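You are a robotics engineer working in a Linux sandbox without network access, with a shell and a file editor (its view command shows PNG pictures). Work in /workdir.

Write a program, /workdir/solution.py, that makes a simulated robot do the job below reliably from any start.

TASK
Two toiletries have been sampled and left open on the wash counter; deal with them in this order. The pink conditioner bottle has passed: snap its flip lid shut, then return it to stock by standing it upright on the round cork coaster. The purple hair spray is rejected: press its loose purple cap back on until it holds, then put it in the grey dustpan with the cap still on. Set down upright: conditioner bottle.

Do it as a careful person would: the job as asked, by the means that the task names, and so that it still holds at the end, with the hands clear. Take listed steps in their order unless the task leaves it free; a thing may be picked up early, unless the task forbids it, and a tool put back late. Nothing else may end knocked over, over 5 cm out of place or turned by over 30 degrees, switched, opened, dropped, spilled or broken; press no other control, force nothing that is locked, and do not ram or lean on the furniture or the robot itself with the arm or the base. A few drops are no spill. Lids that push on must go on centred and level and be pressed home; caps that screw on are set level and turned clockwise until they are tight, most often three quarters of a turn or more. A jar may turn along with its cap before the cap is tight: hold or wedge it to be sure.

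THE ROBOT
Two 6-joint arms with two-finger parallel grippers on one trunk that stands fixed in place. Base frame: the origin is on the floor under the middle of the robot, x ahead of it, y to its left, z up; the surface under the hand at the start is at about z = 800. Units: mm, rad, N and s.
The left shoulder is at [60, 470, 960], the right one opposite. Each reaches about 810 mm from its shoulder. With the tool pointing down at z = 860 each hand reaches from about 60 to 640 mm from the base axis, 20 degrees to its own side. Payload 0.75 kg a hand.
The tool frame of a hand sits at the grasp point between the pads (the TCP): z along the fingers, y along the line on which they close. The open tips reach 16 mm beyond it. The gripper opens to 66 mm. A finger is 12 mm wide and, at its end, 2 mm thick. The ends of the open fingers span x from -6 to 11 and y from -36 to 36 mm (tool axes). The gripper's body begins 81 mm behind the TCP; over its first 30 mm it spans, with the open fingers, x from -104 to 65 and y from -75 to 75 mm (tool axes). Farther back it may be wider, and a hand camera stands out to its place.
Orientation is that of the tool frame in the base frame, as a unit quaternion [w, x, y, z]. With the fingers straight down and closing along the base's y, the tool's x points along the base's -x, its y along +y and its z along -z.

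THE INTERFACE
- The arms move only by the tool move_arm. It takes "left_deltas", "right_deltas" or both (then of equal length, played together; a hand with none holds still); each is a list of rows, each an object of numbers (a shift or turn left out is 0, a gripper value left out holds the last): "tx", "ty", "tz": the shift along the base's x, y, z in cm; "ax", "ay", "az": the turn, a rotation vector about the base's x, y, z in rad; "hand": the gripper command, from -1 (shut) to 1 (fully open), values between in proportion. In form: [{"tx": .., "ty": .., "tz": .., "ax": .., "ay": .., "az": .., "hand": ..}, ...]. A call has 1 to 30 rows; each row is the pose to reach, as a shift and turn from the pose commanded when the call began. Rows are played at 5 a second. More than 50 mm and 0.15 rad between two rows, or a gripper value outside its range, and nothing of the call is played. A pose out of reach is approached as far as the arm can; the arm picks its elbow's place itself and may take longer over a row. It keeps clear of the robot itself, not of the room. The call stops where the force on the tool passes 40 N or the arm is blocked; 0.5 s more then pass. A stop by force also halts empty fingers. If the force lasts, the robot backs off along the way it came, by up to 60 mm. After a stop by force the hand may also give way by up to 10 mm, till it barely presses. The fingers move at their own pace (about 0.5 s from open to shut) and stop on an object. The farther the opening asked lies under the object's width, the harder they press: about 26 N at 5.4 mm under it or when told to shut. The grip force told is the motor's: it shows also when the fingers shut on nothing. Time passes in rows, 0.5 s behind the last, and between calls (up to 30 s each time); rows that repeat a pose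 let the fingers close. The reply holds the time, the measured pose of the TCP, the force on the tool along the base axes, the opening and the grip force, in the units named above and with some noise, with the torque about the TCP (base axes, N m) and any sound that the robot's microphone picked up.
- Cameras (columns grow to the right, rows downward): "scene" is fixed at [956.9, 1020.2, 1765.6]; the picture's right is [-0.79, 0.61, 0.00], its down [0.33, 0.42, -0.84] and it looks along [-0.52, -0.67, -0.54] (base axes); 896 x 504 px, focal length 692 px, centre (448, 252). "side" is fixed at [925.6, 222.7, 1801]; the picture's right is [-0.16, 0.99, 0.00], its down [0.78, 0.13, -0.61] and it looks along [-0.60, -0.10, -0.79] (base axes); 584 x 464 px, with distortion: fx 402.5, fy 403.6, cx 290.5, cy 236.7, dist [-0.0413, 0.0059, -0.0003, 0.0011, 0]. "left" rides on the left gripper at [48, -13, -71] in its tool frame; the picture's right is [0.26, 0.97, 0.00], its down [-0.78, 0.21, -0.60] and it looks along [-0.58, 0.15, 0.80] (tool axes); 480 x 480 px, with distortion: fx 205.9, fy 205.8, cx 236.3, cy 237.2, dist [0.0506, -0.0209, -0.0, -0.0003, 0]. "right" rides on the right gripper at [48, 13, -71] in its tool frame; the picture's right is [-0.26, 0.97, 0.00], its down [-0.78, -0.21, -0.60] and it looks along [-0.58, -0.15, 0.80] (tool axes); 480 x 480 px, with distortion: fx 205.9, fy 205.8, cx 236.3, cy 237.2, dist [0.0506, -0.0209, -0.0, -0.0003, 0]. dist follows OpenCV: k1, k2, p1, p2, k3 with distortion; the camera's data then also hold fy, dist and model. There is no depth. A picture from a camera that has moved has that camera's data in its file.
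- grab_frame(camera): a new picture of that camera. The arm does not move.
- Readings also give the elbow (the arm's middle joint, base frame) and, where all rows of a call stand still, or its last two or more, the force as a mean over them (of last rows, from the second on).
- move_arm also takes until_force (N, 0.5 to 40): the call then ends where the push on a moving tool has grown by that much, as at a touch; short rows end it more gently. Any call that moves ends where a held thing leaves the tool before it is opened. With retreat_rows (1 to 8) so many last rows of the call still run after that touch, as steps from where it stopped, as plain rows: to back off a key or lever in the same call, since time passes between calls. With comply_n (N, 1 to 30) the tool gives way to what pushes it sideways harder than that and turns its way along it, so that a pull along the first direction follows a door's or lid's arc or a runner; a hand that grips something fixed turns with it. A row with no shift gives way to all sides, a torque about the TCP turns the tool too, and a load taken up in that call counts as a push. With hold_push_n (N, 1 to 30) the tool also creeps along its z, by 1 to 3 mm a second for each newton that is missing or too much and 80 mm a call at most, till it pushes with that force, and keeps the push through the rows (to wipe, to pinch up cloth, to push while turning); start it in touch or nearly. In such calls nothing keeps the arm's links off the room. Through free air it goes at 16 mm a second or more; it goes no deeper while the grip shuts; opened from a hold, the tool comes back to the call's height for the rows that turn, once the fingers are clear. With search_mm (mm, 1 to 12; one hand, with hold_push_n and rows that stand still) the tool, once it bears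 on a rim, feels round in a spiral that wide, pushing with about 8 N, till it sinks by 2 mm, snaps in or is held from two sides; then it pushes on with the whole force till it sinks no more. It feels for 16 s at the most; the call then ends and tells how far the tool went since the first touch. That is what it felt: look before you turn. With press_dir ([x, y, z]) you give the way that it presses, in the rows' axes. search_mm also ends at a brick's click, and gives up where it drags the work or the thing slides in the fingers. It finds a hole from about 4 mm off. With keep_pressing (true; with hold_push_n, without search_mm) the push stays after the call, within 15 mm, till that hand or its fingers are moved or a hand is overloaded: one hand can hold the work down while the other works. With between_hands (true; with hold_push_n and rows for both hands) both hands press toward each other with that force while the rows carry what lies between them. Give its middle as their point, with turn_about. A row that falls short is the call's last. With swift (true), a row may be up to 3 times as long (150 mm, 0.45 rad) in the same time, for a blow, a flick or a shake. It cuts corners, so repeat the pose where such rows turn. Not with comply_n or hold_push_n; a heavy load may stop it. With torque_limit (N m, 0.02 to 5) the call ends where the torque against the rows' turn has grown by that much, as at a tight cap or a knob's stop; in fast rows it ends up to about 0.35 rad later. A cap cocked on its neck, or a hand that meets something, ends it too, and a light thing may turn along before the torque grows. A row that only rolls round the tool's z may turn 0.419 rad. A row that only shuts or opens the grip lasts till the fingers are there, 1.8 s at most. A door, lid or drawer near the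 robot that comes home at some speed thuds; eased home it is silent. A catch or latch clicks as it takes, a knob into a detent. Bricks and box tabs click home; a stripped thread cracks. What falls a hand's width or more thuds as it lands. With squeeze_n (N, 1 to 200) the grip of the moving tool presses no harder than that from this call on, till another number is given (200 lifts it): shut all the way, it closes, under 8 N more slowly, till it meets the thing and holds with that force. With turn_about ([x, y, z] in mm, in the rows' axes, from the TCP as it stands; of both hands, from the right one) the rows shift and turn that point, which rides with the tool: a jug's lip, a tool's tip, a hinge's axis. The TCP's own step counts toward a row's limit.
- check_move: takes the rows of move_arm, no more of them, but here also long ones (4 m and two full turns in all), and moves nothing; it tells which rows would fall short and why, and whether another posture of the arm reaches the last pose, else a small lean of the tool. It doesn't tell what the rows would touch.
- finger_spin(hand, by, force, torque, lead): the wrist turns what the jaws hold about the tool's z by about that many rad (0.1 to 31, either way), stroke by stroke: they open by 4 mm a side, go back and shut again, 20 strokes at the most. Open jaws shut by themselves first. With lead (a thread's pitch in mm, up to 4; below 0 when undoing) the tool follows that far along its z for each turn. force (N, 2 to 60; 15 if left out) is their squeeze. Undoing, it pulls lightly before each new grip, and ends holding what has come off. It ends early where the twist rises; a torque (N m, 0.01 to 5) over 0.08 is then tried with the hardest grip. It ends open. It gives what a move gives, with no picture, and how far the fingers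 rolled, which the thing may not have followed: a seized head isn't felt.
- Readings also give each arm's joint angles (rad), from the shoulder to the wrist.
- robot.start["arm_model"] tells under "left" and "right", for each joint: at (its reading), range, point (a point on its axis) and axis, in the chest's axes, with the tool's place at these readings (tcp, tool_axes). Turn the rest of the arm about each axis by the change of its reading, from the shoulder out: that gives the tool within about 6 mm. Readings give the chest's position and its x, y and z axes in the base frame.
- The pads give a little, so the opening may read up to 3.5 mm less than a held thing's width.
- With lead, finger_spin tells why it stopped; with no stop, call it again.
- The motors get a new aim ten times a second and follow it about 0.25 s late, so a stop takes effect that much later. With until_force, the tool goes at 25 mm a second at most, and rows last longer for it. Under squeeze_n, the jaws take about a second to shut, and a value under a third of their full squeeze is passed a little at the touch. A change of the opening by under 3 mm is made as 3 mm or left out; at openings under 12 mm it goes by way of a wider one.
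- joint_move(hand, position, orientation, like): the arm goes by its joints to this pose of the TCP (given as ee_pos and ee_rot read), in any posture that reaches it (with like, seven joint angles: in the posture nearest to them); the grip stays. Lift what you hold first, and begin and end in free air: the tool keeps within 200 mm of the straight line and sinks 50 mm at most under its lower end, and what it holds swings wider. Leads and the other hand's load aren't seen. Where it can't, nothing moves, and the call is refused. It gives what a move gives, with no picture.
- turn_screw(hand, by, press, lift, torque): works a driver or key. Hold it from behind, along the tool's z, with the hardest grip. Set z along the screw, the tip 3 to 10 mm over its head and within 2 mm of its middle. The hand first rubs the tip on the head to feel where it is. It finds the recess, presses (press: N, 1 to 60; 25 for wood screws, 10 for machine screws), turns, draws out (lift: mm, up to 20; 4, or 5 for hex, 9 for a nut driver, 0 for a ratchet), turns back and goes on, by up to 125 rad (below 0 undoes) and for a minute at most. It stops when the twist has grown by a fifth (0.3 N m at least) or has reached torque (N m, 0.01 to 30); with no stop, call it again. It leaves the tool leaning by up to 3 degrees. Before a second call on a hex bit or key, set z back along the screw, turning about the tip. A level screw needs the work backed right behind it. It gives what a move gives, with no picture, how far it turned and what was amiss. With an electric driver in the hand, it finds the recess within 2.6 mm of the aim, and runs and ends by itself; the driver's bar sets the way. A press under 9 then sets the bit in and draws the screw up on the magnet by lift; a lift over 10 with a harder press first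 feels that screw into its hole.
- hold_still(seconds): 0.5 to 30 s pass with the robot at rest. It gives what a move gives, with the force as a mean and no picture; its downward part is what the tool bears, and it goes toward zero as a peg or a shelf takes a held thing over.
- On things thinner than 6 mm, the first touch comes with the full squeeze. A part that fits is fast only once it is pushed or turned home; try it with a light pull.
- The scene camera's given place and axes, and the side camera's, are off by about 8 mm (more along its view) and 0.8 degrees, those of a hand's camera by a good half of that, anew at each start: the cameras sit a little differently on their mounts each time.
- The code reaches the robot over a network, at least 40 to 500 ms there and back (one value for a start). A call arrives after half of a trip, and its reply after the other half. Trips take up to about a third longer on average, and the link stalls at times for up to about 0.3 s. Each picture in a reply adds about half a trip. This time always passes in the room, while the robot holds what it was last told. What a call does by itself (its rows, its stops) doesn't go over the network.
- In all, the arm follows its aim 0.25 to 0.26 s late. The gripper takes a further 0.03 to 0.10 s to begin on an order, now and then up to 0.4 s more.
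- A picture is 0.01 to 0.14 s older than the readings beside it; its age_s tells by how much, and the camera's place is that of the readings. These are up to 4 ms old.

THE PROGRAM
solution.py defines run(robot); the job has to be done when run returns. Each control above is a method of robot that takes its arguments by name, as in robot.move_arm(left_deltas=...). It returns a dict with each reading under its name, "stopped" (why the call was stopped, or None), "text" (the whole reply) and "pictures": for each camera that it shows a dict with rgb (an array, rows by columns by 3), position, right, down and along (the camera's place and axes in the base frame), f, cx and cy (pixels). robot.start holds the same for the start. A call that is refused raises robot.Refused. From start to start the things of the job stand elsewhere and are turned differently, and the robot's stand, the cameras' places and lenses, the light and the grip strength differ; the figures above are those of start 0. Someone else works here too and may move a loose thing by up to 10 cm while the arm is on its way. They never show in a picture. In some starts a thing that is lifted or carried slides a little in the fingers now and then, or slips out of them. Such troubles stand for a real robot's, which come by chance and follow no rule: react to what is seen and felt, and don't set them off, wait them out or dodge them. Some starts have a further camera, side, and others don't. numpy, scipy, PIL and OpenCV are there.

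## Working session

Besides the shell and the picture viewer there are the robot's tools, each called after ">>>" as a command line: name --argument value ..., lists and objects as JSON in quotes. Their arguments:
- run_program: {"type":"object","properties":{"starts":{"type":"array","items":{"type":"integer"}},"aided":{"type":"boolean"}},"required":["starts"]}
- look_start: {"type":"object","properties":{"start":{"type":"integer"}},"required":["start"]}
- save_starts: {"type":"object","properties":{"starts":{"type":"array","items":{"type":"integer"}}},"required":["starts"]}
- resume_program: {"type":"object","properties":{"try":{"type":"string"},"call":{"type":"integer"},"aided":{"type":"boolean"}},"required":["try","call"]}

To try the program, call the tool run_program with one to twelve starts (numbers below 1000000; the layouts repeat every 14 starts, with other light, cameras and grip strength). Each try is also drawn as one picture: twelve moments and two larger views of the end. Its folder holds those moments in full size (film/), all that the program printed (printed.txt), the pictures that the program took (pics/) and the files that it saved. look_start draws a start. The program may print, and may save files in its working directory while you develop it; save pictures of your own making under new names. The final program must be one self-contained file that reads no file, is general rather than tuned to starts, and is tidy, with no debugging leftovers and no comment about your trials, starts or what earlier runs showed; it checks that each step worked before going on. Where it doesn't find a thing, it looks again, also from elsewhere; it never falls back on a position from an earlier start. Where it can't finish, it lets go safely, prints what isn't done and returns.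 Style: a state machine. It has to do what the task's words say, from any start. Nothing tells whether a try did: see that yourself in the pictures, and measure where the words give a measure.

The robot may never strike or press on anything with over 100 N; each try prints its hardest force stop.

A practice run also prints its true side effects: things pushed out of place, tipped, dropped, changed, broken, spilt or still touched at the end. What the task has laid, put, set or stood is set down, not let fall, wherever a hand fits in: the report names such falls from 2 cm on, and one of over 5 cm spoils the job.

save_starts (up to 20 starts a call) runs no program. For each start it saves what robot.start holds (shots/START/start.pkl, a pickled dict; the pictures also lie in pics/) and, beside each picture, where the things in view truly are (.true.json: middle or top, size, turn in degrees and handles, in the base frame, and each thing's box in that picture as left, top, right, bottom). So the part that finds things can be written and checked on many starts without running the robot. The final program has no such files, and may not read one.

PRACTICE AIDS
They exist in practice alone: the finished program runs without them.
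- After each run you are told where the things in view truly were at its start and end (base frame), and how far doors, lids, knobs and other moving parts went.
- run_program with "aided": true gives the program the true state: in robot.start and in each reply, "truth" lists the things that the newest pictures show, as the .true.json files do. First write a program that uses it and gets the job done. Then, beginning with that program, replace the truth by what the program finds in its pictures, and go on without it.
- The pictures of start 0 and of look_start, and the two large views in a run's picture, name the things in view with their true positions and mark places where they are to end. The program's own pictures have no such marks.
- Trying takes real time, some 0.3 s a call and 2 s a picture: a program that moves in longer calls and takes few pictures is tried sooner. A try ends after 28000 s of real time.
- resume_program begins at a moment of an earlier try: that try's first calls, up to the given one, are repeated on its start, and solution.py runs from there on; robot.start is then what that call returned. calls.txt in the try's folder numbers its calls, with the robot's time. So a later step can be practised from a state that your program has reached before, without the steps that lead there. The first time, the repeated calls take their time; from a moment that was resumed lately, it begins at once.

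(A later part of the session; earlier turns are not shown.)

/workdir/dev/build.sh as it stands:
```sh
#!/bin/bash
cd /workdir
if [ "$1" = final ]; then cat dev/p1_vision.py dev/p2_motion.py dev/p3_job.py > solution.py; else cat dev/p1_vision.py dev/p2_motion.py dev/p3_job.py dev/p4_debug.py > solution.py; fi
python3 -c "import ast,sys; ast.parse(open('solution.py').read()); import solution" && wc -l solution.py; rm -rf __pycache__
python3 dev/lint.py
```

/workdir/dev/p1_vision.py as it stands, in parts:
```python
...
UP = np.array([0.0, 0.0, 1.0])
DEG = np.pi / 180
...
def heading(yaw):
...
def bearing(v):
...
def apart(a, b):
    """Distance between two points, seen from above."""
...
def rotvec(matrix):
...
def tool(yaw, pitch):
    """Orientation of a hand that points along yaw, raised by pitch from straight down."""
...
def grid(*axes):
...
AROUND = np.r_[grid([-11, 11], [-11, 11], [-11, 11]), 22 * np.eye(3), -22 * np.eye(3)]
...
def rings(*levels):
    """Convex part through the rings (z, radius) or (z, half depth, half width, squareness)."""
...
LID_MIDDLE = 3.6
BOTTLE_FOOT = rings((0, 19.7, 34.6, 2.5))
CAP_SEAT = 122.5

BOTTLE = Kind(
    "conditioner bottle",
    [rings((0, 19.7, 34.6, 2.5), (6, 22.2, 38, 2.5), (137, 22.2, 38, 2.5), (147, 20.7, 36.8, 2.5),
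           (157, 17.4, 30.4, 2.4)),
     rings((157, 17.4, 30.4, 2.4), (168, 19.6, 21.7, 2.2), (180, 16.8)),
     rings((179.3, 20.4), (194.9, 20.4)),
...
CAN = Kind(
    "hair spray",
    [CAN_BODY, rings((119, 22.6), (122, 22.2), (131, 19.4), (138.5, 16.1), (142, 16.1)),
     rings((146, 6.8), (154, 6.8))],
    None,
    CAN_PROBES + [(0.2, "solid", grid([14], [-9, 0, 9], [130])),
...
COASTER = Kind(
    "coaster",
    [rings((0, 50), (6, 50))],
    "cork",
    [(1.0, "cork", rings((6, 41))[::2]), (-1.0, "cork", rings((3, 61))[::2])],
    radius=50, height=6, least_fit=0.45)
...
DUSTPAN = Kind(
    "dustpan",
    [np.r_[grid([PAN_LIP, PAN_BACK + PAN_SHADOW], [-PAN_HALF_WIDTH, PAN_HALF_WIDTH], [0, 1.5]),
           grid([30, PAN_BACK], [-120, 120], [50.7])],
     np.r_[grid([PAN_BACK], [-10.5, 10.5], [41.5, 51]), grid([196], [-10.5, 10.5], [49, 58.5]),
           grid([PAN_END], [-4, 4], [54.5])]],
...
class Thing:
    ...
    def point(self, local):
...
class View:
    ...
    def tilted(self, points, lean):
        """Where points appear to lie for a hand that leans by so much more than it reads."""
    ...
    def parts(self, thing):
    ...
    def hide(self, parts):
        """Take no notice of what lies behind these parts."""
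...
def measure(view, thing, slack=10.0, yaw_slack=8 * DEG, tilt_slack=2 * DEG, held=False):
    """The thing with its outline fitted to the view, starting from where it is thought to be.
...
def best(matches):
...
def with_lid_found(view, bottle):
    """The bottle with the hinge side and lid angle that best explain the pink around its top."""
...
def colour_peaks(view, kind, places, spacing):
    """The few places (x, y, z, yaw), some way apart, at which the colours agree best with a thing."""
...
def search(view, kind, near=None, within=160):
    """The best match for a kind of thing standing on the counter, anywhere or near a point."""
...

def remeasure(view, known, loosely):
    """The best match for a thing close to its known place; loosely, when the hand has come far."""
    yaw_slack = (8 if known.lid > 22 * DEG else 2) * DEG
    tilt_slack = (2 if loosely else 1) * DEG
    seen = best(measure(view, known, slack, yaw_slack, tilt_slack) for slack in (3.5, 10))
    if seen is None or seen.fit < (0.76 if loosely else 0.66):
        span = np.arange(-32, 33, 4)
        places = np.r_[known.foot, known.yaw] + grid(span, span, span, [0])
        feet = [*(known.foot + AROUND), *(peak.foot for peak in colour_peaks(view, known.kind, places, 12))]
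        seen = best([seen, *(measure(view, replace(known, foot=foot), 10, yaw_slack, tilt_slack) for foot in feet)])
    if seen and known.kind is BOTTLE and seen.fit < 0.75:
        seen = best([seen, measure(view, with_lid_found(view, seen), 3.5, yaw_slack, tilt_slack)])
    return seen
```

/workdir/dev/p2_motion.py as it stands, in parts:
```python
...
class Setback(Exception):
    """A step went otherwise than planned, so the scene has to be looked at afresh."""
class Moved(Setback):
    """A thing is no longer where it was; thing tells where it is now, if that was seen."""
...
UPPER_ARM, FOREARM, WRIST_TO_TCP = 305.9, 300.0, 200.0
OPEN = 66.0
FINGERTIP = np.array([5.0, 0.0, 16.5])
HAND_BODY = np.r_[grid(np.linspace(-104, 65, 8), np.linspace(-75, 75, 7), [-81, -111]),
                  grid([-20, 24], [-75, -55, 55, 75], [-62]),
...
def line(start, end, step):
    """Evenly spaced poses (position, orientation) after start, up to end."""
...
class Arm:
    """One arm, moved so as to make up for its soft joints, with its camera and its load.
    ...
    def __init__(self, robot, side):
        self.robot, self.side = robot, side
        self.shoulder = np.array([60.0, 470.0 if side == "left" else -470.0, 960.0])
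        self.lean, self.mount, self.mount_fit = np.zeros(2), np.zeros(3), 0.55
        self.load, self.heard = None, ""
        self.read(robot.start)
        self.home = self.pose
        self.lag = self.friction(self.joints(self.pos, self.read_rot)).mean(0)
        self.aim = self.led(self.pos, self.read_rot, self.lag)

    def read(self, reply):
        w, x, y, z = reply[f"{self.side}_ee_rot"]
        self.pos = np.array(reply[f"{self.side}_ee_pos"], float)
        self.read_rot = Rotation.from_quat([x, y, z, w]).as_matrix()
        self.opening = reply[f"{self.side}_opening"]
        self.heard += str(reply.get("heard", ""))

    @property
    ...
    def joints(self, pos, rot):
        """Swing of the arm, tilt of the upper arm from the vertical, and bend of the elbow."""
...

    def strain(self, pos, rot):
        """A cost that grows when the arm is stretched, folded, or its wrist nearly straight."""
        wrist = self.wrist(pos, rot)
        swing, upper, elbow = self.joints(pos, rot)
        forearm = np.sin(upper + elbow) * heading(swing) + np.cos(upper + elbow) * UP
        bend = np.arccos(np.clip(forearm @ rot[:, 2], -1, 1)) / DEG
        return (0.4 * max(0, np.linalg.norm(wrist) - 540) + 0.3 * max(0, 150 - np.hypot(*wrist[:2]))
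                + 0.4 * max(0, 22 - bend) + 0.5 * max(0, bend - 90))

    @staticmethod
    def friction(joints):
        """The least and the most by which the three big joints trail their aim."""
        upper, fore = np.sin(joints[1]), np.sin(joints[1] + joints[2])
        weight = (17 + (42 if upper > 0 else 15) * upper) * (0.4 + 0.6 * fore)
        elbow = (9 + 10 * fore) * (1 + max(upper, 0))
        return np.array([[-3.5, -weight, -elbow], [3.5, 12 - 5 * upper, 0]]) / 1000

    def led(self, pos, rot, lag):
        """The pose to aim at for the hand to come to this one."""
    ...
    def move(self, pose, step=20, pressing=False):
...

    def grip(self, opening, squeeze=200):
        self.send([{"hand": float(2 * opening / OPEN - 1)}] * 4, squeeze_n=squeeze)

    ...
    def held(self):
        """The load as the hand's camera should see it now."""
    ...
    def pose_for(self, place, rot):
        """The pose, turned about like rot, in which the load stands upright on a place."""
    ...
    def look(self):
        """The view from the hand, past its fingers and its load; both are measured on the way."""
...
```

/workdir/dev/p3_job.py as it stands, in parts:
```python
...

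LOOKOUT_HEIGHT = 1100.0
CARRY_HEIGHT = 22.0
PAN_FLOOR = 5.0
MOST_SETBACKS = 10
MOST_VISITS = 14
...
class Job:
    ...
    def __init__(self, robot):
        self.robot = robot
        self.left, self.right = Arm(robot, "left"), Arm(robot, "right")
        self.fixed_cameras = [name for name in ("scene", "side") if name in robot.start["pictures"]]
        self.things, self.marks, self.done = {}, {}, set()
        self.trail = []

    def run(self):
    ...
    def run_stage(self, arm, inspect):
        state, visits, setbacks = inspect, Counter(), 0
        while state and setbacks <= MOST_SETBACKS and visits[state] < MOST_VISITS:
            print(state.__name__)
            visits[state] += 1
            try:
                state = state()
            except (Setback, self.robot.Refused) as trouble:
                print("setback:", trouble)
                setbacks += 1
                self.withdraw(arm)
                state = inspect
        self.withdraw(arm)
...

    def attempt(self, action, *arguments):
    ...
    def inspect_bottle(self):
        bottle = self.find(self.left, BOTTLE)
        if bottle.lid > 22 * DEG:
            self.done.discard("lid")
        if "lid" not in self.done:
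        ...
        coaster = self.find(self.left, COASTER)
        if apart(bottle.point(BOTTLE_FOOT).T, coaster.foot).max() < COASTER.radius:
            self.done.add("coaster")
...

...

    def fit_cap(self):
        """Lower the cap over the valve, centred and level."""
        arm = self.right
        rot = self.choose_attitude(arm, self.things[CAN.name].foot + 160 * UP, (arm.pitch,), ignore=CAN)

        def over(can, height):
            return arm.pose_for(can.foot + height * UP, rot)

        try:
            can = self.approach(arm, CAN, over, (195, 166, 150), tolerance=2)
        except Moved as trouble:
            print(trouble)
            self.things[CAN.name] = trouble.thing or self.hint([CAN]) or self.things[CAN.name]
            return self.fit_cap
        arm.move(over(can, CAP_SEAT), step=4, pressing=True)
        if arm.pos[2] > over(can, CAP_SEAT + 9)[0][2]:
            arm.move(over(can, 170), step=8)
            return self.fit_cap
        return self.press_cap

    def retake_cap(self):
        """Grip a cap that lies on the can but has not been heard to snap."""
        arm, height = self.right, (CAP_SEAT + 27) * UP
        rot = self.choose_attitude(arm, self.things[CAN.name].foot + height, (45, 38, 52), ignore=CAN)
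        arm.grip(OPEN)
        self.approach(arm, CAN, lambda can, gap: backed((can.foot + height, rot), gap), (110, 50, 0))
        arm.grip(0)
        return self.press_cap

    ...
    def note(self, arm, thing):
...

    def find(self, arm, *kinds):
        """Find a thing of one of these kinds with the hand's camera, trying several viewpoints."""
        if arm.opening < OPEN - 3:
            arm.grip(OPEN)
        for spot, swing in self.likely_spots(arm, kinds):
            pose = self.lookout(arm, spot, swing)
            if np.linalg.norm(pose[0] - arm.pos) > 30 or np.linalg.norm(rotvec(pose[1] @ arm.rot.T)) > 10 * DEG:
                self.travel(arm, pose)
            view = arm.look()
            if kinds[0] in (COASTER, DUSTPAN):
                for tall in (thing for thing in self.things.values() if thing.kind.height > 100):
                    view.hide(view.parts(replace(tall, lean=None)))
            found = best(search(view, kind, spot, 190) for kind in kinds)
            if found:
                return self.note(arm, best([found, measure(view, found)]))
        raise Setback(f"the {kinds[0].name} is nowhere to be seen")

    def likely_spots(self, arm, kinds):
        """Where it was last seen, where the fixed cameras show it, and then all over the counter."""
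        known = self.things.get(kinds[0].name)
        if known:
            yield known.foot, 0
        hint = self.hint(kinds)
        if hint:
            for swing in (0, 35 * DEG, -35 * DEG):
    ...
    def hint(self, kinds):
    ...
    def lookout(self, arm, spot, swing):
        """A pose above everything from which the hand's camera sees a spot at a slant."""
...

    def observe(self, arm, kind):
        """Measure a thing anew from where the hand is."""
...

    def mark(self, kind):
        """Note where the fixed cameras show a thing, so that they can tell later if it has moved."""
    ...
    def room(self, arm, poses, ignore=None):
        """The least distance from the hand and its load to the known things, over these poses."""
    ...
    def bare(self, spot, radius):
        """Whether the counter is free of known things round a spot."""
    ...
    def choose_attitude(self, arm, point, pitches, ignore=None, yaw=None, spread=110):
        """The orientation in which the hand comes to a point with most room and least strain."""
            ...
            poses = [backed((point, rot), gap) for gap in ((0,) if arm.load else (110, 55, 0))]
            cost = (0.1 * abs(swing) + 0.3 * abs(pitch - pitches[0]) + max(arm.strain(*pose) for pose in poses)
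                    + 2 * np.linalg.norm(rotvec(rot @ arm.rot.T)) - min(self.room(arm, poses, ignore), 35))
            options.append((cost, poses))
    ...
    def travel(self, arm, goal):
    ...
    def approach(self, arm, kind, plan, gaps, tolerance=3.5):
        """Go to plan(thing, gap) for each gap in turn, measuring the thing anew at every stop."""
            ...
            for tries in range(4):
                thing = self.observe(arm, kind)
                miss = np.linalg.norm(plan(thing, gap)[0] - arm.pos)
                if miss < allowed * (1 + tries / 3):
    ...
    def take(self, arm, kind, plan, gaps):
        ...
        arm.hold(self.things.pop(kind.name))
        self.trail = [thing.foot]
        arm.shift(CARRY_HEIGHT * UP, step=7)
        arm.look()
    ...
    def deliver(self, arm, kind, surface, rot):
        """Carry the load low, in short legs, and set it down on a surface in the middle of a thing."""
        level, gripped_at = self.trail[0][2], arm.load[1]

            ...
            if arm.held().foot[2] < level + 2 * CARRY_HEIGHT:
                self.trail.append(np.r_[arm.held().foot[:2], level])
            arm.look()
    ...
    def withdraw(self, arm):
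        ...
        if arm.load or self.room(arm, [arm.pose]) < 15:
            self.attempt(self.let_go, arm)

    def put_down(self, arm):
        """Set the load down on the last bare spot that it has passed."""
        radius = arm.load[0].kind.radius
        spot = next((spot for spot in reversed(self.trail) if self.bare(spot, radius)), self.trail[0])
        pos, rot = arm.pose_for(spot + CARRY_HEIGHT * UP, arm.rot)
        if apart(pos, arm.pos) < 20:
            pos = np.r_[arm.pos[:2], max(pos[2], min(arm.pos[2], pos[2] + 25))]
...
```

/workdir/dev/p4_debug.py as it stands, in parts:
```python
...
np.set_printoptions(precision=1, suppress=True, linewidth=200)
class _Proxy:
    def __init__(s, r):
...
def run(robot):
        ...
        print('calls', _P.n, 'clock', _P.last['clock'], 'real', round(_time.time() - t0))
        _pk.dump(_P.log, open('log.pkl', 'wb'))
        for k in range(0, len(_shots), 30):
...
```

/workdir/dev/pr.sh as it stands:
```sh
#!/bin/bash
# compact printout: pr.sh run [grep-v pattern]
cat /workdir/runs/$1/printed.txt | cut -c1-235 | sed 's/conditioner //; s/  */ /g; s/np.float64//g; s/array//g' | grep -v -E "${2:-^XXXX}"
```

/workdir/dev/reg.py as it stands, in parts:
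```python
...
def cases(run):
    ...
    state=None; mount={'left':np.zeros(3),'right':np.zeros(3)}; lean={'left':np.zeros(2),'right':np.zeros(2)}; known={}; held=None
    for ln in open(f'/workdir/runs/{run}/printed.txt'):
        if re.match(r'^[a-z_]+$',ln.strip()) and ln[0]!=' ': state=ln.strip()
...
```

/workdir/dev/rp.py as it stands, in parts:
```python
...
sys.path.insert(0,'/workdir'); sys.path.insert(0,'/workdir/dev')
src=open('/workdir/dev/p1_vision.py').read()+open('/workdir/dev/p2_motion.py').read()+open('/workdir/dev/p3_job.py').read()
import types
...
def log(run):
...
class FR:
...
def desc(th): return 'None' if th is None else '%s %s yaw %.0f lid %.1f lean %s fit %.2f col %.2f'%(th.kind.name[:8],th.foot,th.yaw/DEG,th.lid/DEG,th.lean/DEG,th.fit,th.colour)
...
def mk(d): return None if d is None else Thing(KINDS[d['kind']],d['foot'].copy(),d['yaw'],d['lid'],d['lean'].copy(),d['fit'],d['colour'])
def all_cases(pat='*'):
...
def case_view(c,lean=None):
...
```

```bash
cd /workdir/dev; cat > t26.py <<'E'
# robustness of remeasure under perturbation
from rp import *
import time,sys
from collections import defaultdict
from multiprocessing import Pool
cv2.setNumThreads(1)
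def one(a):
    i,c=a; rng=np.random.default_rng(i); out=[]
    ref=mk(c['got'])
    if c['what']=='LOST': ref=replace(mk(c['known']),lean=c['lean'])
    arm,v=case_view(c,ref.lean); r=remeasure(v,ref,True) or ref
    key=lambda t,v: v.tilted(t.foot+t.kind.height*.75*UP,t.lean)
    for loosely,d,l in ((True,12,2.5),(True,12,2.5),(False,3,1)):
        arm,v=case_view(c,r.lean+rng.normal(size=2)*l*DEG)
        k=replace(r,foot=r.foot+rng.normal(size=3)*d,yaw=r.yaw+rng.normal()*2*DEG,lid=r.lid+rng.normal()*3*DEG)
        t=time.time(); s=remeasure(v,k,loosely); t=time.time()-t
        e=np.inf if s is None else np.linalg.norm(key(s,v)-key(r,v))
        out.append((c['run'],c['n'],c['state'],loosely,e,t,desc(r),desc(s),k.foot-r.foot,np.linalg.norm(r.foot+r.kind.height*.75*UP-arm.pos)))
    return out
C=[c for c in all_cases(sys.argv[1] if len(sys.argv)>1 else '01[56]*') if not c['state'].startswith('inspect') and c['what']!='held']
with Pool(2) as p: O=[o for oo in p.map(one,list(enumerate(C))) for o in oo]
R=defaultdict(list)
for o in O:
    R[o[2],o[3]].append(o[4:6])
    if o[4]>(8 if o[3] else 4) and not(o[2]=='fit_cap' and o[3]) and (o[-1]>75 or not o[3]): print(o[0],o[1],o[2],o[3],'e %.1f'%o[4],'|',o[6][8:],'|',o[7][8:],o[8],round(o[9]))
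for k,v in sorted(R.items()): v=np.array(v); print(k,len(v),'median %.1f p90 %.1f'%(np.median(v[:,0]),np.sort(v[:,0])[int(.9*len(v))]),'t %.2f'%v[:,1].mean())
E
time python3 t26.py | cut -c1-250
```

```text
015_start0 28 snap_lid True e 15.7 |  [524.3  63.1 792.5] yaw 1 lid 46.6 lean [-4.1  3.7] fit 0.81 col 0.99 |  [537.6  43.4 787.9] yaw -9 lid 40.3 lean [-7.1 -2.3] fit 0.59 col 0.89 [-16.3  -4.2 -27.8] 94
015_start1 136 fit_cap False e 8.2 |  [ 299.6 -376.2  806.9] yaw 0 lid 0.0 lean [5.5 0.9] fit 0.79 col 1.00 |  [ 303.  -378.2  802.5] yaw 2 lid 0.6 lean [5.9 2.7] fit 0.69 col 0.45 [-0.  -3.6 -0.5] 99
015_start1 138 fit_cap False e 6.2 |  [ 300.7 -375.6  806.9] yaw 0 lid 0.0 lean [5.6 0.6] fit 0.80 col 1.00 |  [ 308.1 -377.5  805.4] yaw 2 lid 4.1 lean [ 6.5 -1.1] fit 0.69 col 0.59 [ 4.8 -3.2 -0.2] 76
015_start1 140 fit_cap False e 4.6 |  [ 303.3 -376.7  805.5] yaw 0 lid 0.0 lean [ 4.5 -0.9] fit 0.79 col 1.00 |  [ 305.1 -377.9  810. ] yaw 1 lid -1.3 lean [ 4.  -1.6] fit 0.71 col 0.62 [1.7 2.6 3.3] 64
016_start2 119 take_cap True e 17.5 |  [ 436.5 -177.4  803.8] yaw 0 lid 0.0 lean [-0.5 -0. ] fit 0.84 col 0.75 |  [ 419.2 -174.3  807.9] yaw -2 lid 3.0 lean [-0.6 -1.1] fit 0.84 col 0.51 [  7.  -20.2 -16.8] 116
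016_start2 119 take_cap True e 8.7 |  [ 436.5 -177.4  803.8] yaw 0 lid 0.0 lean [-0.5 -0. ] fit 0.84 col 0.75 |  [ 428.5 -175.5  802.1] yaw 1 lid 2.3 lean [1.1 1. ] fit 0.84 col 0.75 [  5.4  -7.3 -14.1] 116
016_start2 119 take_cap False e 12.5 |  [ 436.5 -177.4  803.8] yaw 0 lid 0.0 lean [-0.5 -0. ] fit 0.84 col 0.75 |  [ 423.9 -175.1  808. ] yaw 2 lid 4.3 lean [-0.7 -2. ] fit 0.85 col 0.51 [ 0.8  0.4 -2.3] 116
016_start2 208 take_can False e 5.2 |  [447.8 -73.3 801.8] yaw 0 lid 0.0 lean [-3.9 -2.2] fit 0.80 col 0.68 |  [449.6 -70.6 796.1] yaw 2 lid 0.3 lean [-7.6 -0.8] fit 0.69 col 0.54 [ 5.1 -0.1  5.2] 107
016_start5 98 fit_cap False e inf |  [ 445.1 -362.   780.3] yaw 0 lid 0.0 lean [-2.5 -5.3] fit 0.59 col 0.59 |  [-1.2 -5.8  0.6] 123
016_start5 100 fit_cap False e inf |  [ 447.2 -362.6  780.6] yaw 0 lid 0.0 lean [-2.9 -9.1] fit 0.59 col 0.57 |  [-1.5 -4.4  0.5] 104
016_start6 105 fit_cap False e inf |  [ 418.9 -202.3  800.9] yaw 0 lid 0.0 lean [-0.8 -4.4] fit 0.81 col 0.73 |  [-1.5 -5.9  2.9] 102
016_start6 110 fit_cap False e inf |  [ 418.9 -202.3  800.9] yaw 0 lid 0.0 lean [-0.8 -4.4] fit 0.81 col 0.73 |  [-0.  -0.6  1.8] 101
016_start6 115 fit_cap False e inf |  [ 418.9 -202.3  800.9] yaw 0 lid 0.0 lean [-0.8 -4.4] fit 0.81 col 0.73 |  [-3.8 -4.5  3.4] 105
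016_start6 120 fit_cap False e inf |  [ 418.9 -202.3  800.9] yaw 0 lid 0.0 lean [-0.8 -4.4] fit 0.81 col 0.73 |  [-4.5 -2.2 -0.1] 101
016_start6 125 fit_cap False e inf |  [ 418.9 -202.3  800.9] yaw 0 lid 0.0 lean [-0.8 -4.4] fit 0.81 col 0.73 |  [4.  0.1 2.8] 104
016_start6 130 fit_cap False e inf |  [ 418.9 -202.3  800.9] yaw 0 lid 0.0 lean [-0.8 -4.4] fit 0.81 col 0.73 |  [ 3.1  0.8 -2.9] 104
016_start6 135 fit_cap False e inf |  [ 418.9 -202.3  800.9] yaw 0 lid 0.0 lean [-0.8 -4.4] fit 0.81 col 0.73 |  [ 7.6 -0.1  3.9] 103
016_start6 140 fit_cap False e inf |  [ 418.9 -202.3  800.9] yaw 0 lid 0.0 lean [-0.8 -4.4] fit 0.81 col 0.73 |  [-4.7 -2.9  0.8] 101
016_start6 145 fit_cap False e inf |  [ 418.9 -202.3  800.9] yaw 0 lid 0.0 lean [-0.8 -4.4] fit 0.81 col 0.73 |  [-2.3  1.2  2.4] 104
016_start6 150 fit_cap False e inf |  [ 422.4 -195.7  788.8] yaw 0 lid 0.0 lean [ 0.1 -3.4] fit 0.64 col 0.42 |  [ 3.2 -5.3  4.3] 114
016_start6 152 fit_cap False e inf |  [ 422.4 -195.7  788.8] yaw 0 lid 0.0 lean [ 0.1 -3.4] fit 0.64 col 0.42 |  [ 0.2  1.3 -1.8] 105
016_start6 157 fit_cap False e inf |  [ 422.4 -195.7  788.8] yaw 0 lid 0.0 lean [ 0.1 -3.4] fit 0.64 col 0.42 |  [-3.3 -2.8  8. ] 114
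016_start6 162 fit_cap False e inf |  [ 422.4 -195.7  788.8] yaw 0 lid 0.0 lean [ 0.1 -3.4] fit 0.64 col 0.42 |  [ 0.9  1.  -4.8] 114
016_start6 167 fit_cap False e inf |  [ 422.4 -195.7  788.8] yaw 0 lid 0.0 lean [ 0.1 -3.4] fit 0.64 col 0.42 |  [1.4 4.4 1. ] 119
016_start6 172 fit_cap False e inf |  [ 422.4 -195.7  788.8] yaw 0 lid 0.0 lean [ 0.1 -3.4] fit 0.64 col 0.42 |  [3.  5.6 1.9] 116
016_start7 8 snap_lid True e inf |  [620.2  63.8 793.4] yaw 100 lid -4.2 lean [-0.7 -0.9] fit 0.55 col 0.58 |  [ 0.9 -3.6  5.2] 118
016_start7 8 snap_lid True e inf |  [620.2  63.8 793.4] yaw 100 lid -4.2 lean [-0.7 -0.9] fit 0.55 col 0.58 |  [-17.1   0.9  18.7] 118
016_start7 8 snap_lid False e inf |  [620.2  63.8 793.4] yaw 100 lid -4.2 lean [-0.7 -0.9] fit 0.55 col 0.58 |  [ 0.3 -0.6 -2.9] 118
016_start7 114 fit_cap False e inf |  [ 376.7 -350.5  798.7] yaw 0 lid 0.0 lean [ 0.6 -2.9] fit 0.81 col 0.91 |  [ 6.4  2.5 -1.5] 106
('fit_cap', False) 45 median 0.9 p90 inf t 0.12
('fit_cap', True) 90 median 0.4 p90 inf t 0.22
('snap_lid', False) 30 median 0.3 p90 1.0 t 0.06
('snap_lid', True) 60 median 0.5 p90 1.5 t 0.38
('take_bottle', False) 37 median 0.7 p90 2.0 t 0.12
('take_bottle', True) 74 median 0.6 p90 2.1 t 0.32
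('take_can', False) 25 median 0.2 p90 1.2 t 0.02
('take_can', True) 50 median 0.4 p90 5.1 t 0.13
('take_cap', False) 30 median 0.1 p90 0.4 t 0.02
('take_cap', True) 60 median 0.2 p90 0.7 t 0.07
('tip_lid', False) 40 median 0.3 p90 0.7 t 0.06
('tip_lid', True) 80 median 0.2 p90 1.1 t 0.35
real	1m19.526s
user	2m34.787s
sys	0m0.406s
```

```bash
cd /workdir/dev; python3 - <<'E'
def sub(f,*pairs):
    s=open(f).read()
    for a,b in pairs:
        assert s.count(a)==1,(f,s.count(a),a)
        s=s.replace(a,b)
    open(f,'w').write(s)
s=open('p1_vision.py').read()
old=s[s.index('def remeasure('):]
sub('p1_vision.py',(old,'''def remeasure(view, known, loosely):
    """The best match for a thing close to its known place; loosely, when the hand has come far."""
    def starting_at(feet, slack):
        yaw_slack, tilt_slack = (8 if known.lid > 22 * DEG else 2) * DEG, (2 if loosely else 1) * DEG
        return [measure(view, replace(known, foot=foot), slack, yaw_slack, tilt_slack) for foot in feet]

    seen = best(starting_at([known.foot], 3.5) + starting_at([known.foot], 10))
    if seen is None or seen.fit < 0.76:
        if loosely:
            span = np.arange(-32, 33, 4)
            peaks = colour_peaks(view, known.kind, np.r_[known.foot, known.yaw] + grid(span, span, span, [0]), 12)
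            seen = best([seen, *starting_at([*(known.foot + AROUND), *(peak.foot for peak in peaks)], 10)])
        else:
            seen = best([seen, *starting_at(known.foot + AROUND / 3, 3.5)])
    if seen and known.kind is BOTTLE and seen.fit < 0.75:
        seen = best([seen, measure(view, with_lid_found(view, seen), 3.5, 2 * DEG, DEG)])
    return seen
'''))
s=open('p2_motion.py').read()
old=s[s.index('    def strain('):s.index('    @staticmethod')]
sub('p2_motion.py',(old,'''    def wrist_room(self, pos, rot):
        """By how many degrees the wrist is clear of lying straight, of folding and of rolling over."""
        swing, upper, elbow = self.joints(pos, rot)
        forearm = np.sin(upper + elbow) * heading(swing) + np.cos(upper + elbow) * UP
        across = heading(swing + np.pi / 2)
        bend = np.arccos(np.clip(forearm @ rot[:, 2], -1, 1))
        forearm_roll = np.arctan2(rot[:, 2] @ across, rot[:, 2] @ np.cross(across, forearm))
        hand_roll = np.arctan2(forearm @ rot[:, 1], -forearm @ rot[:, 0])
        return min(bend, 2.0 - bend, np.pi - abs(forearm_roll), np.pi - abs(hand_roll)) / DEG

    def strain(self, pos, rot):
        """A cost that grows when the arm is stretched or folded, or its wrist has little room."""
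        wrist = self.wrist(pos, rot)
        return (0.4 * max(0, np.linalg.norm(wrist) - 540) + 0.3 * max(0, 150 - np.hypot(*wrist[:2]))
                + 0.15 * max(0, 27 - self.wrist_room(pos, rot)) ** 2)

'''),
('''        self.opening = reply[f"{self.side}_opening"]
''','''        self.opening = reply[f"{self.side}_opening"]
        self.angles = reply[f"{self.side}_joint angles"]
'''),
('''        self.lag = self.friction(self.joints(self.pos, self.read_rot)).mean(0)
        self.aim = self.led(self.pos, self.read_rot, self.lag)

''','''        self.guess_aim()

    def guess_aim(self):
        self.lag = self.friction(self.joints(self.pos, self.read_rot)).mean(0)
        self.aim = self.led(self.pos, self.read_rot, self.lag)

'''),
('''    def grip(self, opening''','''    def unwind(self):
        """Raise a wrist that has rolled over and bring it back to its usual posture."""
        forearm_roll, bend, hand_roll = self.angles[4:]
        if bend > 0 and max(abs(forearm_roll), abs(hand_roll)) < 2.95:
            return
        above = np.r_[self.pos[:2], CLEAR_HEIGHT + 20]
        self.move((above, self.rot), pressing=True)
        if self.pos[2] < CLEAR_HEIGHT - 30:
            raise Setback(f"the {self.side} hand cannot rise to unwind its wrist")
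        rot = tool(bearing(above - self.shoulder), 0)
        swing, upper, elbow = self.joints(above, rot)
        self.read(self.robot.joint_move(hand=self.side, position=above.tolist(),
                                        orientation=np.roll(Rotation.from_matrix(rot).as_quat(), 1).tolist(),
                                        like=[float(a) for a in (swing, upper, 0, elbow, 0, 1.5, 0)]))
        self.guess_aim()

    def grip(self, opening'''),
('OPEN = 66.0\n','OPEN = 66.0\nCLEAR_HEIGHT = 1100.0\n'))
s=open('p3_job.py').read().replace('LOOKOUT_HEIGHT = 1100.0\n','').replace('LOOKOUT_HEIGHT','CLEAR_HEIGHT'); open('p3_job.py','w').write(s)
sub('p3_job.py',
('''        if bottle.lid > 22 * DEG:
            self.done''','''        if bottle.lid > 30 * DEG:
            self.done'''),
('''        if apart(bottle.point(BOTTLE_FOOT).T, coaster.foot).max() < COASTER.radius:''','''        if apart(bottle.foot, coaster.foot) < 20:'''),
(s[s.index('    def fit_cap('):s.index('    def retake_cap(')],'''    def fit_cap(self):
        """Look at the whole can past the cap, then lower the cap over the valve, centred and level."""
        arm = self.right
        top = self.things[CAN.name].foot + 180 * UP
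        rot = self.choose_attitude(arm, top, (arm.pitch,), ignore=CAN)
        yaw = bearing(rot[:, 2])
        beside = min((top - 65 * heading(yaw) + side * heading(yaw + np.pi / 2) for side in (85, -85)),
                     key=lambda pos: arm.strain(pos, rot) - 0.1 * arm.wrist_room(pos, rot)) - top

        def over(can, height):
            return arm.pose_for(can.foot + height * UP + beside * (height > 180), rot)

        try:
            can = self.approach(arm, CAN, over, (190, 170, 150), tolerance=2)
        except Moved as trouble:
            if self.visits[self.fit_cap] % 3 == 0:
                raise
            print(trouble)
            self.things[CAN.name] = trouble.thing or self.hint([CAN]) or self.things[CAN.name]
            return self.fit_cap
        arm.move(over(can, CAP_SEAT), step=4, pressing=True)
        if arm.pos[2] > over(can, CAP_SEAT + 9)[0][2]:
            arm.move(over(can, 175), step=8)
            return self.fit_cap
        return self.press_cap

'''),
('''        self.trail = []
''','''        self.visits, self.trail = Counter(), []
'''),
('''        state, visits, setbacks = inspect, Counter(), 0
        while state and setbacks <= MOST_SETBACKS and visits[state] < MOST_VISITS:
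            print(state.__name__)
            visits[state] += 1
''','''        state, setbacks = inspect, 0
        while state and setbacks <= MOST_SETBACKS and self.visits[state] < MOST_VISITS:
            print(state.__name__)
            self.visits[state] += 1
'''),
(s[s.index('    def find('):s.index('    def likely_spots(')],'''    def find(self, arm, *kinds):
        """Find a thing of one of these kinds with the hand's camera; a doubtful match needs two views."""
        if arm.opening < OPEN - 3:
            arm.grip(OPEN)
        doubtful = []
        for spot, swing in self.likely_spots(arm, kinds):
            pose = self.lookout(arm, spot, swing)
            if np.linalg.norm(pose[0] - arm.pos) > 30 or np.linalg.norm(rotvec(pose[1] @ arm.rot.T)) > 10 * DEG:
                self.travel(arm, pose)
            view = arm.look()
            if kinds[0] in (COASTER, DUSTPAN):
                for tall in (thing for thing in self.things.values() if thing.kind.height > 100):
                    view.hide(view.parts(replace(tall, lean=None)))
            found = best(search(view, kind, spot, 190) for kind in kinds)
            if found is None:
                continue
            found = best([found, measure(view, found)])
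            confirmed = any(apart(found.foot, foot) < 25 < apart(arm.pos, seen_from) for foot, seen_from in doubtful)
            if confirmed or found.fit > found.kind.least_fit + 0.15:
                return self.note(arm, found)
            doubtful.append((found.foot, arm.pos))
        raise Setback(f"the {kinds[0].name} is nowhere to be seen")

'''),
(s[s.index('    def observe('):s.index('    def mark(')],'''    def observe(self, arm, kind, loosely=False):
        """Measure a thing anew from where the hand is."""
        view, known = arm.look(), self.things[kind.name]
        seen = remeasure(view, known, loosely) or remeasure(view, known, True) or search(view, known.kind, known.foot)
        if seen is None:
            raise Moved(f"lost sight of the {kind.name}")
        return self.note(arm, seen)

'''),
('''                thing = self.observe(arm, kind)
                miss''','''                thing = self.observe(arm, kind, loosely=gap == gaps[0])
                miss'''),
('''            cost = (0.1 * abs(swing) + 0.3 * abs(pitch - pitches[0]) + max(arm.strain(*pose) for pose in poses)
''','''            carry = line(arm.pose, poses[0], 15)[2:] if arm.load else []
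            strain = max(arm.strain(*pose) for pose in poses + carry)
            cost = (0.1 * abs(swing) + 0.3 * abs(pitch - pitches[0]) + strain
'''),
('''        self.trail = [thing.foot]
''','''        self.trail = [(thing.foot, arm.rot)]
'''),
('level, gripped_at = self.trail[0][2], arm.load[1]','level, gripped_at = self.trail[0][0][2], arm.load[1]'),
('self.trail.append(np.r_[arm.held().foot[:2], level])','self.trail.append((np.r_[arm.held().foot[:2], level], arm.rot))'),
('''        spot = next((spot for spot in reversed(self.trail) if self.bare(spot, radius)), self.trail[0])
        pos, rot = arm.pose_for(spot + CARRY_HEIGHT * UP, arm.rot)
''','''        spot, rot = next((stop for stop in reversed(self.trail) if self.bare(stop[0], radius)), self.trail[0])
        pos, rot = arm.pose_for(spot + CARRY_HEIGHT * UP, rot)
'''),
('''            self.attempt(self.let_go, arm)

''','''            self.attempt(self.let_go, arm)
        self.attempt(arm.unwind)

'''))
sub('p1_vision.py',('BOTTLE_FOOT = rings((0, 19.7, 34.6, 2.5))\n',''))
E
cat > t27.py <<'E'
from rp import *
for run,side in (('016_start3','right'),('016_start2','right'),('016_start2','left')):
    L=log(run); mn=[]
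    for n,(name,k,r,last) in enumerate(L):
        if name=='move_arm' and side+'_deltas' in k:
            a=Arm(FR(r),side); j=np.array(a.angles); mn.append((n,a.wrist_room(*a.pose),min(j[5],2-j[5],np.pi-abs(j[4]),np.pi-abs(j[6]))/DEG))
    print(run,side,' '.join('%d:%.0f/%.0f'%m for m in mn[::3]))
E
python3 t27.py; ./build.sh; python3 t26.py | cut -c1-250 | grep -v -E 'start6 1|start2 119|start7 8 '
```

```text
016_start3 right 93:26/26 102:47/47 108:25/25 114:36/36 120:21/21 123:20/20 126:28/28 135:50/50 141:36/36 153:16/16 162:5/5 165:5/5 168:44/-45 172:46/-69
016_start2 right 103:33/33 112:28/28 118:26/27 124:32/32 131:37/37 136:32/32 143:31/31 149:28/28 153:24/24 156:34/34 164:35/35 170:29/29 180:1/1 186:9/9 189:10/10 192:12/12 195:14/14 198:14/14 202:26/26 211:27/27 219:24/24 228:26/26 231:26/26 236:4/4
016_start2 left 3:33/34 8:20/20 14:26/26 17:13/13 23:44/44 28:48/48 32:35/35 44:29/29 50:44/45 57:38/38 69:46/46 75:43/43 78:35/35 86:36/36 95:36/36
1373 solution.py
unused globals set()
015_start0 28 snap_lid True e 15.7 |  [524.3  63.1 792.5] yaw 1 lid 46.6 lean [-4.1  3.7] fit 0.81 col 0.99 |  [537.6  43.4 787.9] yaw -9 lid 40.3 lean [-7.1 -2.3] fit 0.59 col 0.89 [-16.3  -4.2 -27.8] 94
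016_start2 208 take_can False e 4.8 |  [447.8 -73.3 801.8] yaw 0 lid 0.0 lean [-3.9 -2.2] fit 0.80 col 0.68 |  [449.4 -71.1 796. ] yaw 2 lid 0.3 lean [-7.8 -0.8] fit 0.70 col 0.54 [ 5.1 -0.1  5.2] 107
016_start5 98 fit_cap False e inf |  [ 445.1 -362.   780.3] yaw 0 lid 0.0 lean [-2.5 -5.3] fit 0.59 col 0.59 |  [-1.2 -5.8  0.6] 123
016_start5 100 fit_cap False e inf |  [ 447.2 -362.6  780.6] yaw 0 lid 0.0 lean [-2.9 -9.1] fit 0.59 col 0.57 |  [-1.5 -4.4  0.5] 104
016_start7 114 fit_cap False e inf |  [ 376.7 -350.5  798.7] yaw 0 lid 0.0 lean [ 0.6 -2.9] fit 0.81 col 0.91 |  [ 6.4  2.5 -1.5] 106
('fit_cap', False) 45 median 0.3 p90 inf t 0.12
('fit_cap', True) 90 median 0.4 p90 inf t 0.22
('snap_lid', False) 30 median 0.3 p90 1.0 t 0.06
('snap_lid', True) 60 median 0.5 p90 1.4 t 0.37
('take_bottle', False) 37 median 0.8 p90 2.0 t 0.18
('take_bottle', True) 74 median 0.6 p90 2.1 t 0.34
('take_can', False) 25 median 0.3 p90 1.2 t 0.04
('take_can', True) 50 median 0.4 p90 5.1 t 0.14
('take_cap', False) 30 median 0.1 p90 0.4 t 0.03
('take_cap', True) 60 median 0.2 p90 0.7 t 0.08
('tip_lid', False) 40 median 0.3 p90 0.7 t 0.07
('tip_lid', True) 80 median 0.2 p90 1.1 t 0.36
```

```bash
cd /workdir/dev; cat > ed.py <<'E'
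def sub(f,*pairs):
    s=open(f).read()
    for a,b in pairs:
        assert s.count(a)==1,(f,s.count(a),a)
        s=s.replace(a,b)
    open(f,'w').write(s)
def between(f,a,b):
    s=open(f).read(); i=s.index(a); return s[i:s.index(b,i)] if b else s[i:]
E
python3 - <<'E'
from ed import *
sub('p3_job.py',('''            carry = line(arm.pose, poses[0], 15)[2:] if arm.load else []
            strain = max(arm.strain(*pose) for pose in poses + carry)
''','''            strain = max(arm.strain(*pose) for pose in poses)
            if arm.load:
                strain += max(arm.strain(*pose) for pose in line(arm.pose, poses[0], 15))
'''))
sub('p4_debug.py',('class _Proxy:','''import builtins as _b
_lines = []
def print(*a):
    s = ' '.join(map(str, a)); _lines.append(s)
    if s.startswith(('setback', 'All', 'Not', 'calls')): _b.print(s)
class _Proxy:'''),
("        _pk.dump(","        open('debug.txt', 'w').write('\\n'.join(_lines) + '\\n')\n        _pk.dump("))
sub('reg.py',("open(f'/workdir/runs/{run}/printed.txt')","open(f'/workdir/runs/{run}/'+('debug.txt' if os.path.exists(f'/workdir/runs/{run}/debug.txt') else 'printed.txt'))"))
sub('pr.sh',("cat /workdir/runs/$1/printed.txt","f=/workdir/runs/$1/debug.txt; [ -f $f ] || f=/workdir/runs/$1/printed.txt\ncat $f"))
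E
cat > ov.sh <<'E'
#!/bin/bash
for r in /workdir/runs/$1*; do echo -n "$(basename $r): "; grep -E '^[a-zA-Z]|!!' $r/debug.txt | sed 's/inspect_/i_/; s/  */ /g; s/ None//' | tr '\n' '|'; echo; done
E
chmod +x ov.sh; ./build.sh
```

```text
1380 solution.py
unused globals set()
```

>>> run_program --starts '[8,9,10,11,12,13]' --aided true

```text
start 8: the program ran to its end; ended at 247 s after 165 calls; force stops 0; side effects: none; picture: runs/017_start8/film.png
truly, at the start (base frame, mm): conditioner bottle flip lid middle [515.0, 70.0, 1012.0], turned to 120.0 degrees (shut 0.0, open 150.0); conditioner bottle middle [480.0, 70.0, 897.0], turned -90.0 degrees; coaster middle [300.0, 120.0, 803.0], turned -90.0 degrees; hair spray can middle [414.0, -394.0, 877.0], turned 173.0 degrees; dustpan top [370.0, -70.0, 805.0], turned -90.0 degrees; lid middle [290.0, -280.0, 821.0], turned -90.0 degrees; dustpan middle [370.0, -32.0, 832.0], turned -90.0 degrees
truly, at the end (base frame, mm): conditioner bottle flip lid middle [302.0, 120.0, 1006.0], turned to -0.0 degrees (shut 0.0, open 150.0); conditioner bottle middle [302.0, 120.0, 903.0], turned -92.0 degrees; coaster middle [300.0, 120.0, 803.0], turned -90.0 degrees; hair spray can middle [337.0, -56.0, 881.0], turned -137.0 degrees; dustpan top [370.0, -70.0, 805.0], turned -90.0 degrees; lid middle [337.0, -55.0, 948.0], turned -60.0 degrees; dustpan middle [370.0, -32.0, 832.0], turned -90.0 degrees
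truly, parts that move: conditioner bottle flip lid turns from 0 (shut) to 150 (open) degrees: 120 at the start, -0 to 122.7 on the way, -0 at the end; top left vanity drawer slides from 0 (shut) to 465 (open) mm: 0 at the start, 0 to 0 on the way, 0 at the end; pop-up plug slides from 0 (shut) to 11 (open) mm: -0 at the start, -0 to -0 on the way, -0 at the end; second left vanity drawer slides from 0 (shut) to 465 (open) mm: 0 at the start, 0 to 0 on the way, 0 at the end
All done.
calls 165 clock 246.5 real 582

start 9: the program ran to its end; ended at 206 s after 156 calls; force stops 0; side effects: none; picture: runs/017_start9/film.png
truly, at the start (base frame, mm): conditioner bottle flip lid middle [565.0, 120.0, 1012.0], turned to 120.0 degrees (shut 0.0, open 150.0); conditioner bottle middle [530.0, 120.0, 897.0], turned -90.0 degrees; coaster middle [350.0, 170.0, 803.0], turned -90.0 degrees; hair spray can middle [479.0, -303.0, 877.0], turned 177.0 degrees; dustpan top [420.0, -20.0, 805.0], turned -90.0 degrees; lid middle [340.0, -230.0, 821.0], turned -90.0 degrees; dustpan middle [420.0, 18.0, 832.0], turned -90.0 degrees
truly, at the end (base frame, mm): conditioner bottle flip lid middle [342.0, 171.0, 1006.0], turned to -0.0 degrees (shut 0.0, open 150.0); conditioner bottle middle [343.0, 171.0, 903.0], turned -90.0 degrees; coaster middle [351.0, 170.0, 803.0], turned -90.0 degrees; hair spray can middle [406.0, 0.0, 881.0], turned -144.0 degrees; dustpan top [420.0, -20.0, 805.0], turned -90.0 degrees; lid middle [406.0, 1.0, 948.0], turned -56.0 degrees; dustpan middle [420.0, 18.0, 832.0], turned -90.0 degrees
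truly, parts that move: conditioner bottle flip lid turns from 0 (shut) to 150 (open) degrees: 120 at the start, -0 to 120.3 on the way, -0 at the end; top left vanity drawer slides from 0 (shut) to 465 (open) mm: 0 at the start, 0 to 0 on the way, 0 at the end; second left vanity drawer slides from 0 (shut) to 465 (open) mm: 0 at the start, 0 to 0 on the way, 0 at the end; pop-up plug slides from 0 (shut) to 11 (open) mm: -0 at the start, -0 to -0 on the way, -0 at the end
All done.
calls 156 clock 205.7 real 506

start 10: the program ran to its end; ended at 241 s after 162 calls; force stops 0; side effects: none; picture: runs/017_start10/film.png
truly, at the start (base frame, mm): conditioner bottle flip lid middle [515.0, 220.0, 1012.0], turned to 120.0 degrees (shut 0.0, open 150.0); conditioner bottle middle [480.0, 220.0, 897.0], turned -90.0 degrees; coaster middle [300.0, 270.0, 803.0], turned -90.0 degrees; hair spray can middle [373.0, -170.0, 877.0], turned -39.0 degrees; dustpan top [370.0, 80.0, 805.0], turned -90.0 degrees
truly, at the end (base frame, mm): conditioner bottle flip lid middle [309.0, 270.0, 1006.0], turned to -0.0 degrees (shut 0.0, open 150.0); conditioner bottle middle [310.0, 270.0, 903.0], turned -88.0 degrees; coaster middle [301.0, 269.0, 803.0], turned -90.0 degrees; hair spray can middle [381.0, 87.0, 881.0], turned -12.0 degrees; dustpan top [370.0, 80.0, 805.0], turned -90.0 degrees
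truly, parts that move: conditioner bottle flip lid turns from 0 (shut) to 150 (open) degrees: 120 at the start, -0 to 120 on the way, -0 at the end; top left vanity drawer slides from 0 (shut) to 465 (open) mm: 0 at the start, 0 to 0 on the way, 0 at the end; second left vanity drawer slides from 0 (shut) to 465 (open) mm: 0 at the start, 0 to 0 on the way, 0 at the end
setback: row 1 steps farther than a row can; nothing moved
setback: row 1 steps farther than a row can; nothing moved
All done.
calls 160 clock 240.8 real 588

start 11: the program ran to its end; ended at 218 s after 164 calls; force stops 0; side effects: none; picture: runs/017_start11/film.png
truly, at the start (base frame, mm): conditioner bottle flip lid middle [565.0, 120.0, 1012.0], turned to 120.0 degrees (shut 0.0, open 150.0); conditioner bottle middle [530.0, 120.0, 897.0], turned -90.0 degrees; coaster middle [350.0, 170.0, 803.0], turned -90.0 degrees; hair spray can middle [424.0, -344.0, 877.0], turned -33.0 degrees; dustpan top [420.0, -20.0, 805.0], turned -90.0 degrees; lid middle [340.0, -230.0, 821.0], turned -90.0 degrees; dustpan middle [420.0, 18.0, 832.0], turned -90.0 degrees
truly, at the end (base frame, mm): conditioner bottle flip lid middle [344.0, 179.0, 1006.0], turned to -0.0 degrees (shut 0.0, open 150.0); conditioner bottle middle [344.0, 179.0, 903.0], turned -92.0 degrees; coaster middle [351.0, 169.0, 803.0], turned -90.0 degrees; hair spray can middle [419.0, -21.0, 881.0], turned 9.0 degrees; dustpan top [420.0, -20.0, 805.0], turned -90.0 degrees; lid middle [419.0, -21.0, 948.0], turned -74.0 degrees; dustpan middle [420.0, 18.0, 832.0], turned -90.0 degrees
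truly, parts that move: conditioner bottle flip lid turns from 0 (shut) to 150 (open) degrees: 120 at the start, -0 to 120.8 on the way, -0 at the end; top left vanity drawer slides from 0 (shut) to 465 (open) mm: 0 at the start, 0 to 0 on the way, 0 at the end; second left vanity drawer slides from 0 (shut) to 465 (open) mm: 0 at the start, 0 to 0 on the way, 0 at the end
All done.
calls 164 clock 218.2 real 532

start 12: the program ran to its end; ended at 267 s after 209 calls; force stops 0; side effects: none; picture: runs/017_start12/film.png
truly, at the start (base frame, mm): conditioner bottle flip lid middle [515.0, 170.0, 1012.0], turned to 120.0 degrees (shut 0.0, open 150.0); conditioner bottle middle [480.0, 170.0, 897.0], turned -90.0 degrees; coaster middle [300.0, 220.0, 803.0], turned -90.0 degrees; hair spray can middle [377.0, -263.0, 877.0], turned 76.0 degrees; dustpan top [370.0, 30.0, 805.0], turned -90.0 degrees; lid middle [290.0, -180.0, 821.0], turned -90.0 degrees; dustpan middle [370.0, 68.0, 832.0], turned -90.0 degrees
truly, at the end (base frame, mm): conditioner bottle flip lid middle [303.0, 218.0, 1006.0], turned to -0.0 degrees (shut 0.0, open 150.0); conditioner bottle middle [303.0, 218.0, 903.0], turned -88.0 degrees; coaster middle [301.0, 220.0, 803.0], turned -90.0 degrees; hair spray can middle [381.0, 25.0, 881.0], turned 113.0 degrees; dustpan top [370.0, 30.0, 805.0], turned -90.0 degrees; lid middle [381.0, 25.0, 948.0], turned -52.0 degrees; dustpan middle [370.0, 68.0, 832.0], turned -90.0 degrees
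truly, parts that move: conditioner bottle flip lid turns from 0 (shut) to 150 (open) degrees: 120 at the start, -0 to 120.5 on the way, -0 at the end; top left vanity drawer slides from 0 (shut) to 465 (open) mm: 0 at the start, 0 to 0 on the way, 0 at the end; second left vanity drawer slides from 0 (shut) to 465 (open) mm: 0 at the start, 0 to 0 on the way, 0 at the end
setback: the hair spray has moved
setback: row 1 steps farther than a row can; nothing moved
setback: row 1 steps farther than a row can; nothing moved
All done.
calls 207 clock 267.0 real 644

start 13: the program ran to its end; ended at 216 s after 169 calls; force stops 0; side effects: none; picture: runs/017_start13/film.png
truly, at the start (base frame, mm): conditioner bottle flip lid middle [515.0, 120.0, 1012.0], turned to 120.0 degrees (shut 0.0, open 150.0); conditioner bottle middle [480.0, 120.0, 897.0], turned -90.0 degrees; coaster middle [300.0, 170.0, 803.0], turned -90.0 degrees; hair spray can middle [352.0, -313.0, 877.0], turned -155.0 degrees; dustpan top [370.0, -20.0, 805.0], turned -90.0 degrees; lid middle [290.0, -230.0, 821.0], turned -90.0 degrees; dustpan middle [370.0, 18.0, 832.0], turned -90.0 degrees
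truly, at the end (base frame, mm): conditioner bottle flip lid middle [309.0, 165.0, 1006.0], turned to -0.0 degrees (shut 0.0, open 150.0); conditioner bottle middle [309.0, 165.0, 903.0], turned -88.0 degrees; coaster middle [301.0, 169.0, 803.0], turned -90.0 degrees; hair spray can middle [382.0, -16.0, 881.0], turned -128.0 degrees; dustpan top [370.0, -20.0, 805.0], turned -90.0 degrees; lid middle [382.0, -15.0, 948.0], turned -39.0 degrees; dustpan middle [370.0, 18.0, 832.0], turned -90.0 degrees
truly, parts that move: conditioner bottle flip lid turns from 0 (shut) to 150 (open) degrees: 120 at the start, -0 to 121 on the way, -0 at the end; top left vanity drawer slides from 0 (shut) to 465 (open) mm: 0 at the start, 0 to 0 on the way, 0 at the end; second left vanity drawer slides from 0 (shut) to 465 (open) mm: 0 at the start, 0 to 0 on the way, 0 at the end
All done.
calls 169 clock 216.1 real 556
```

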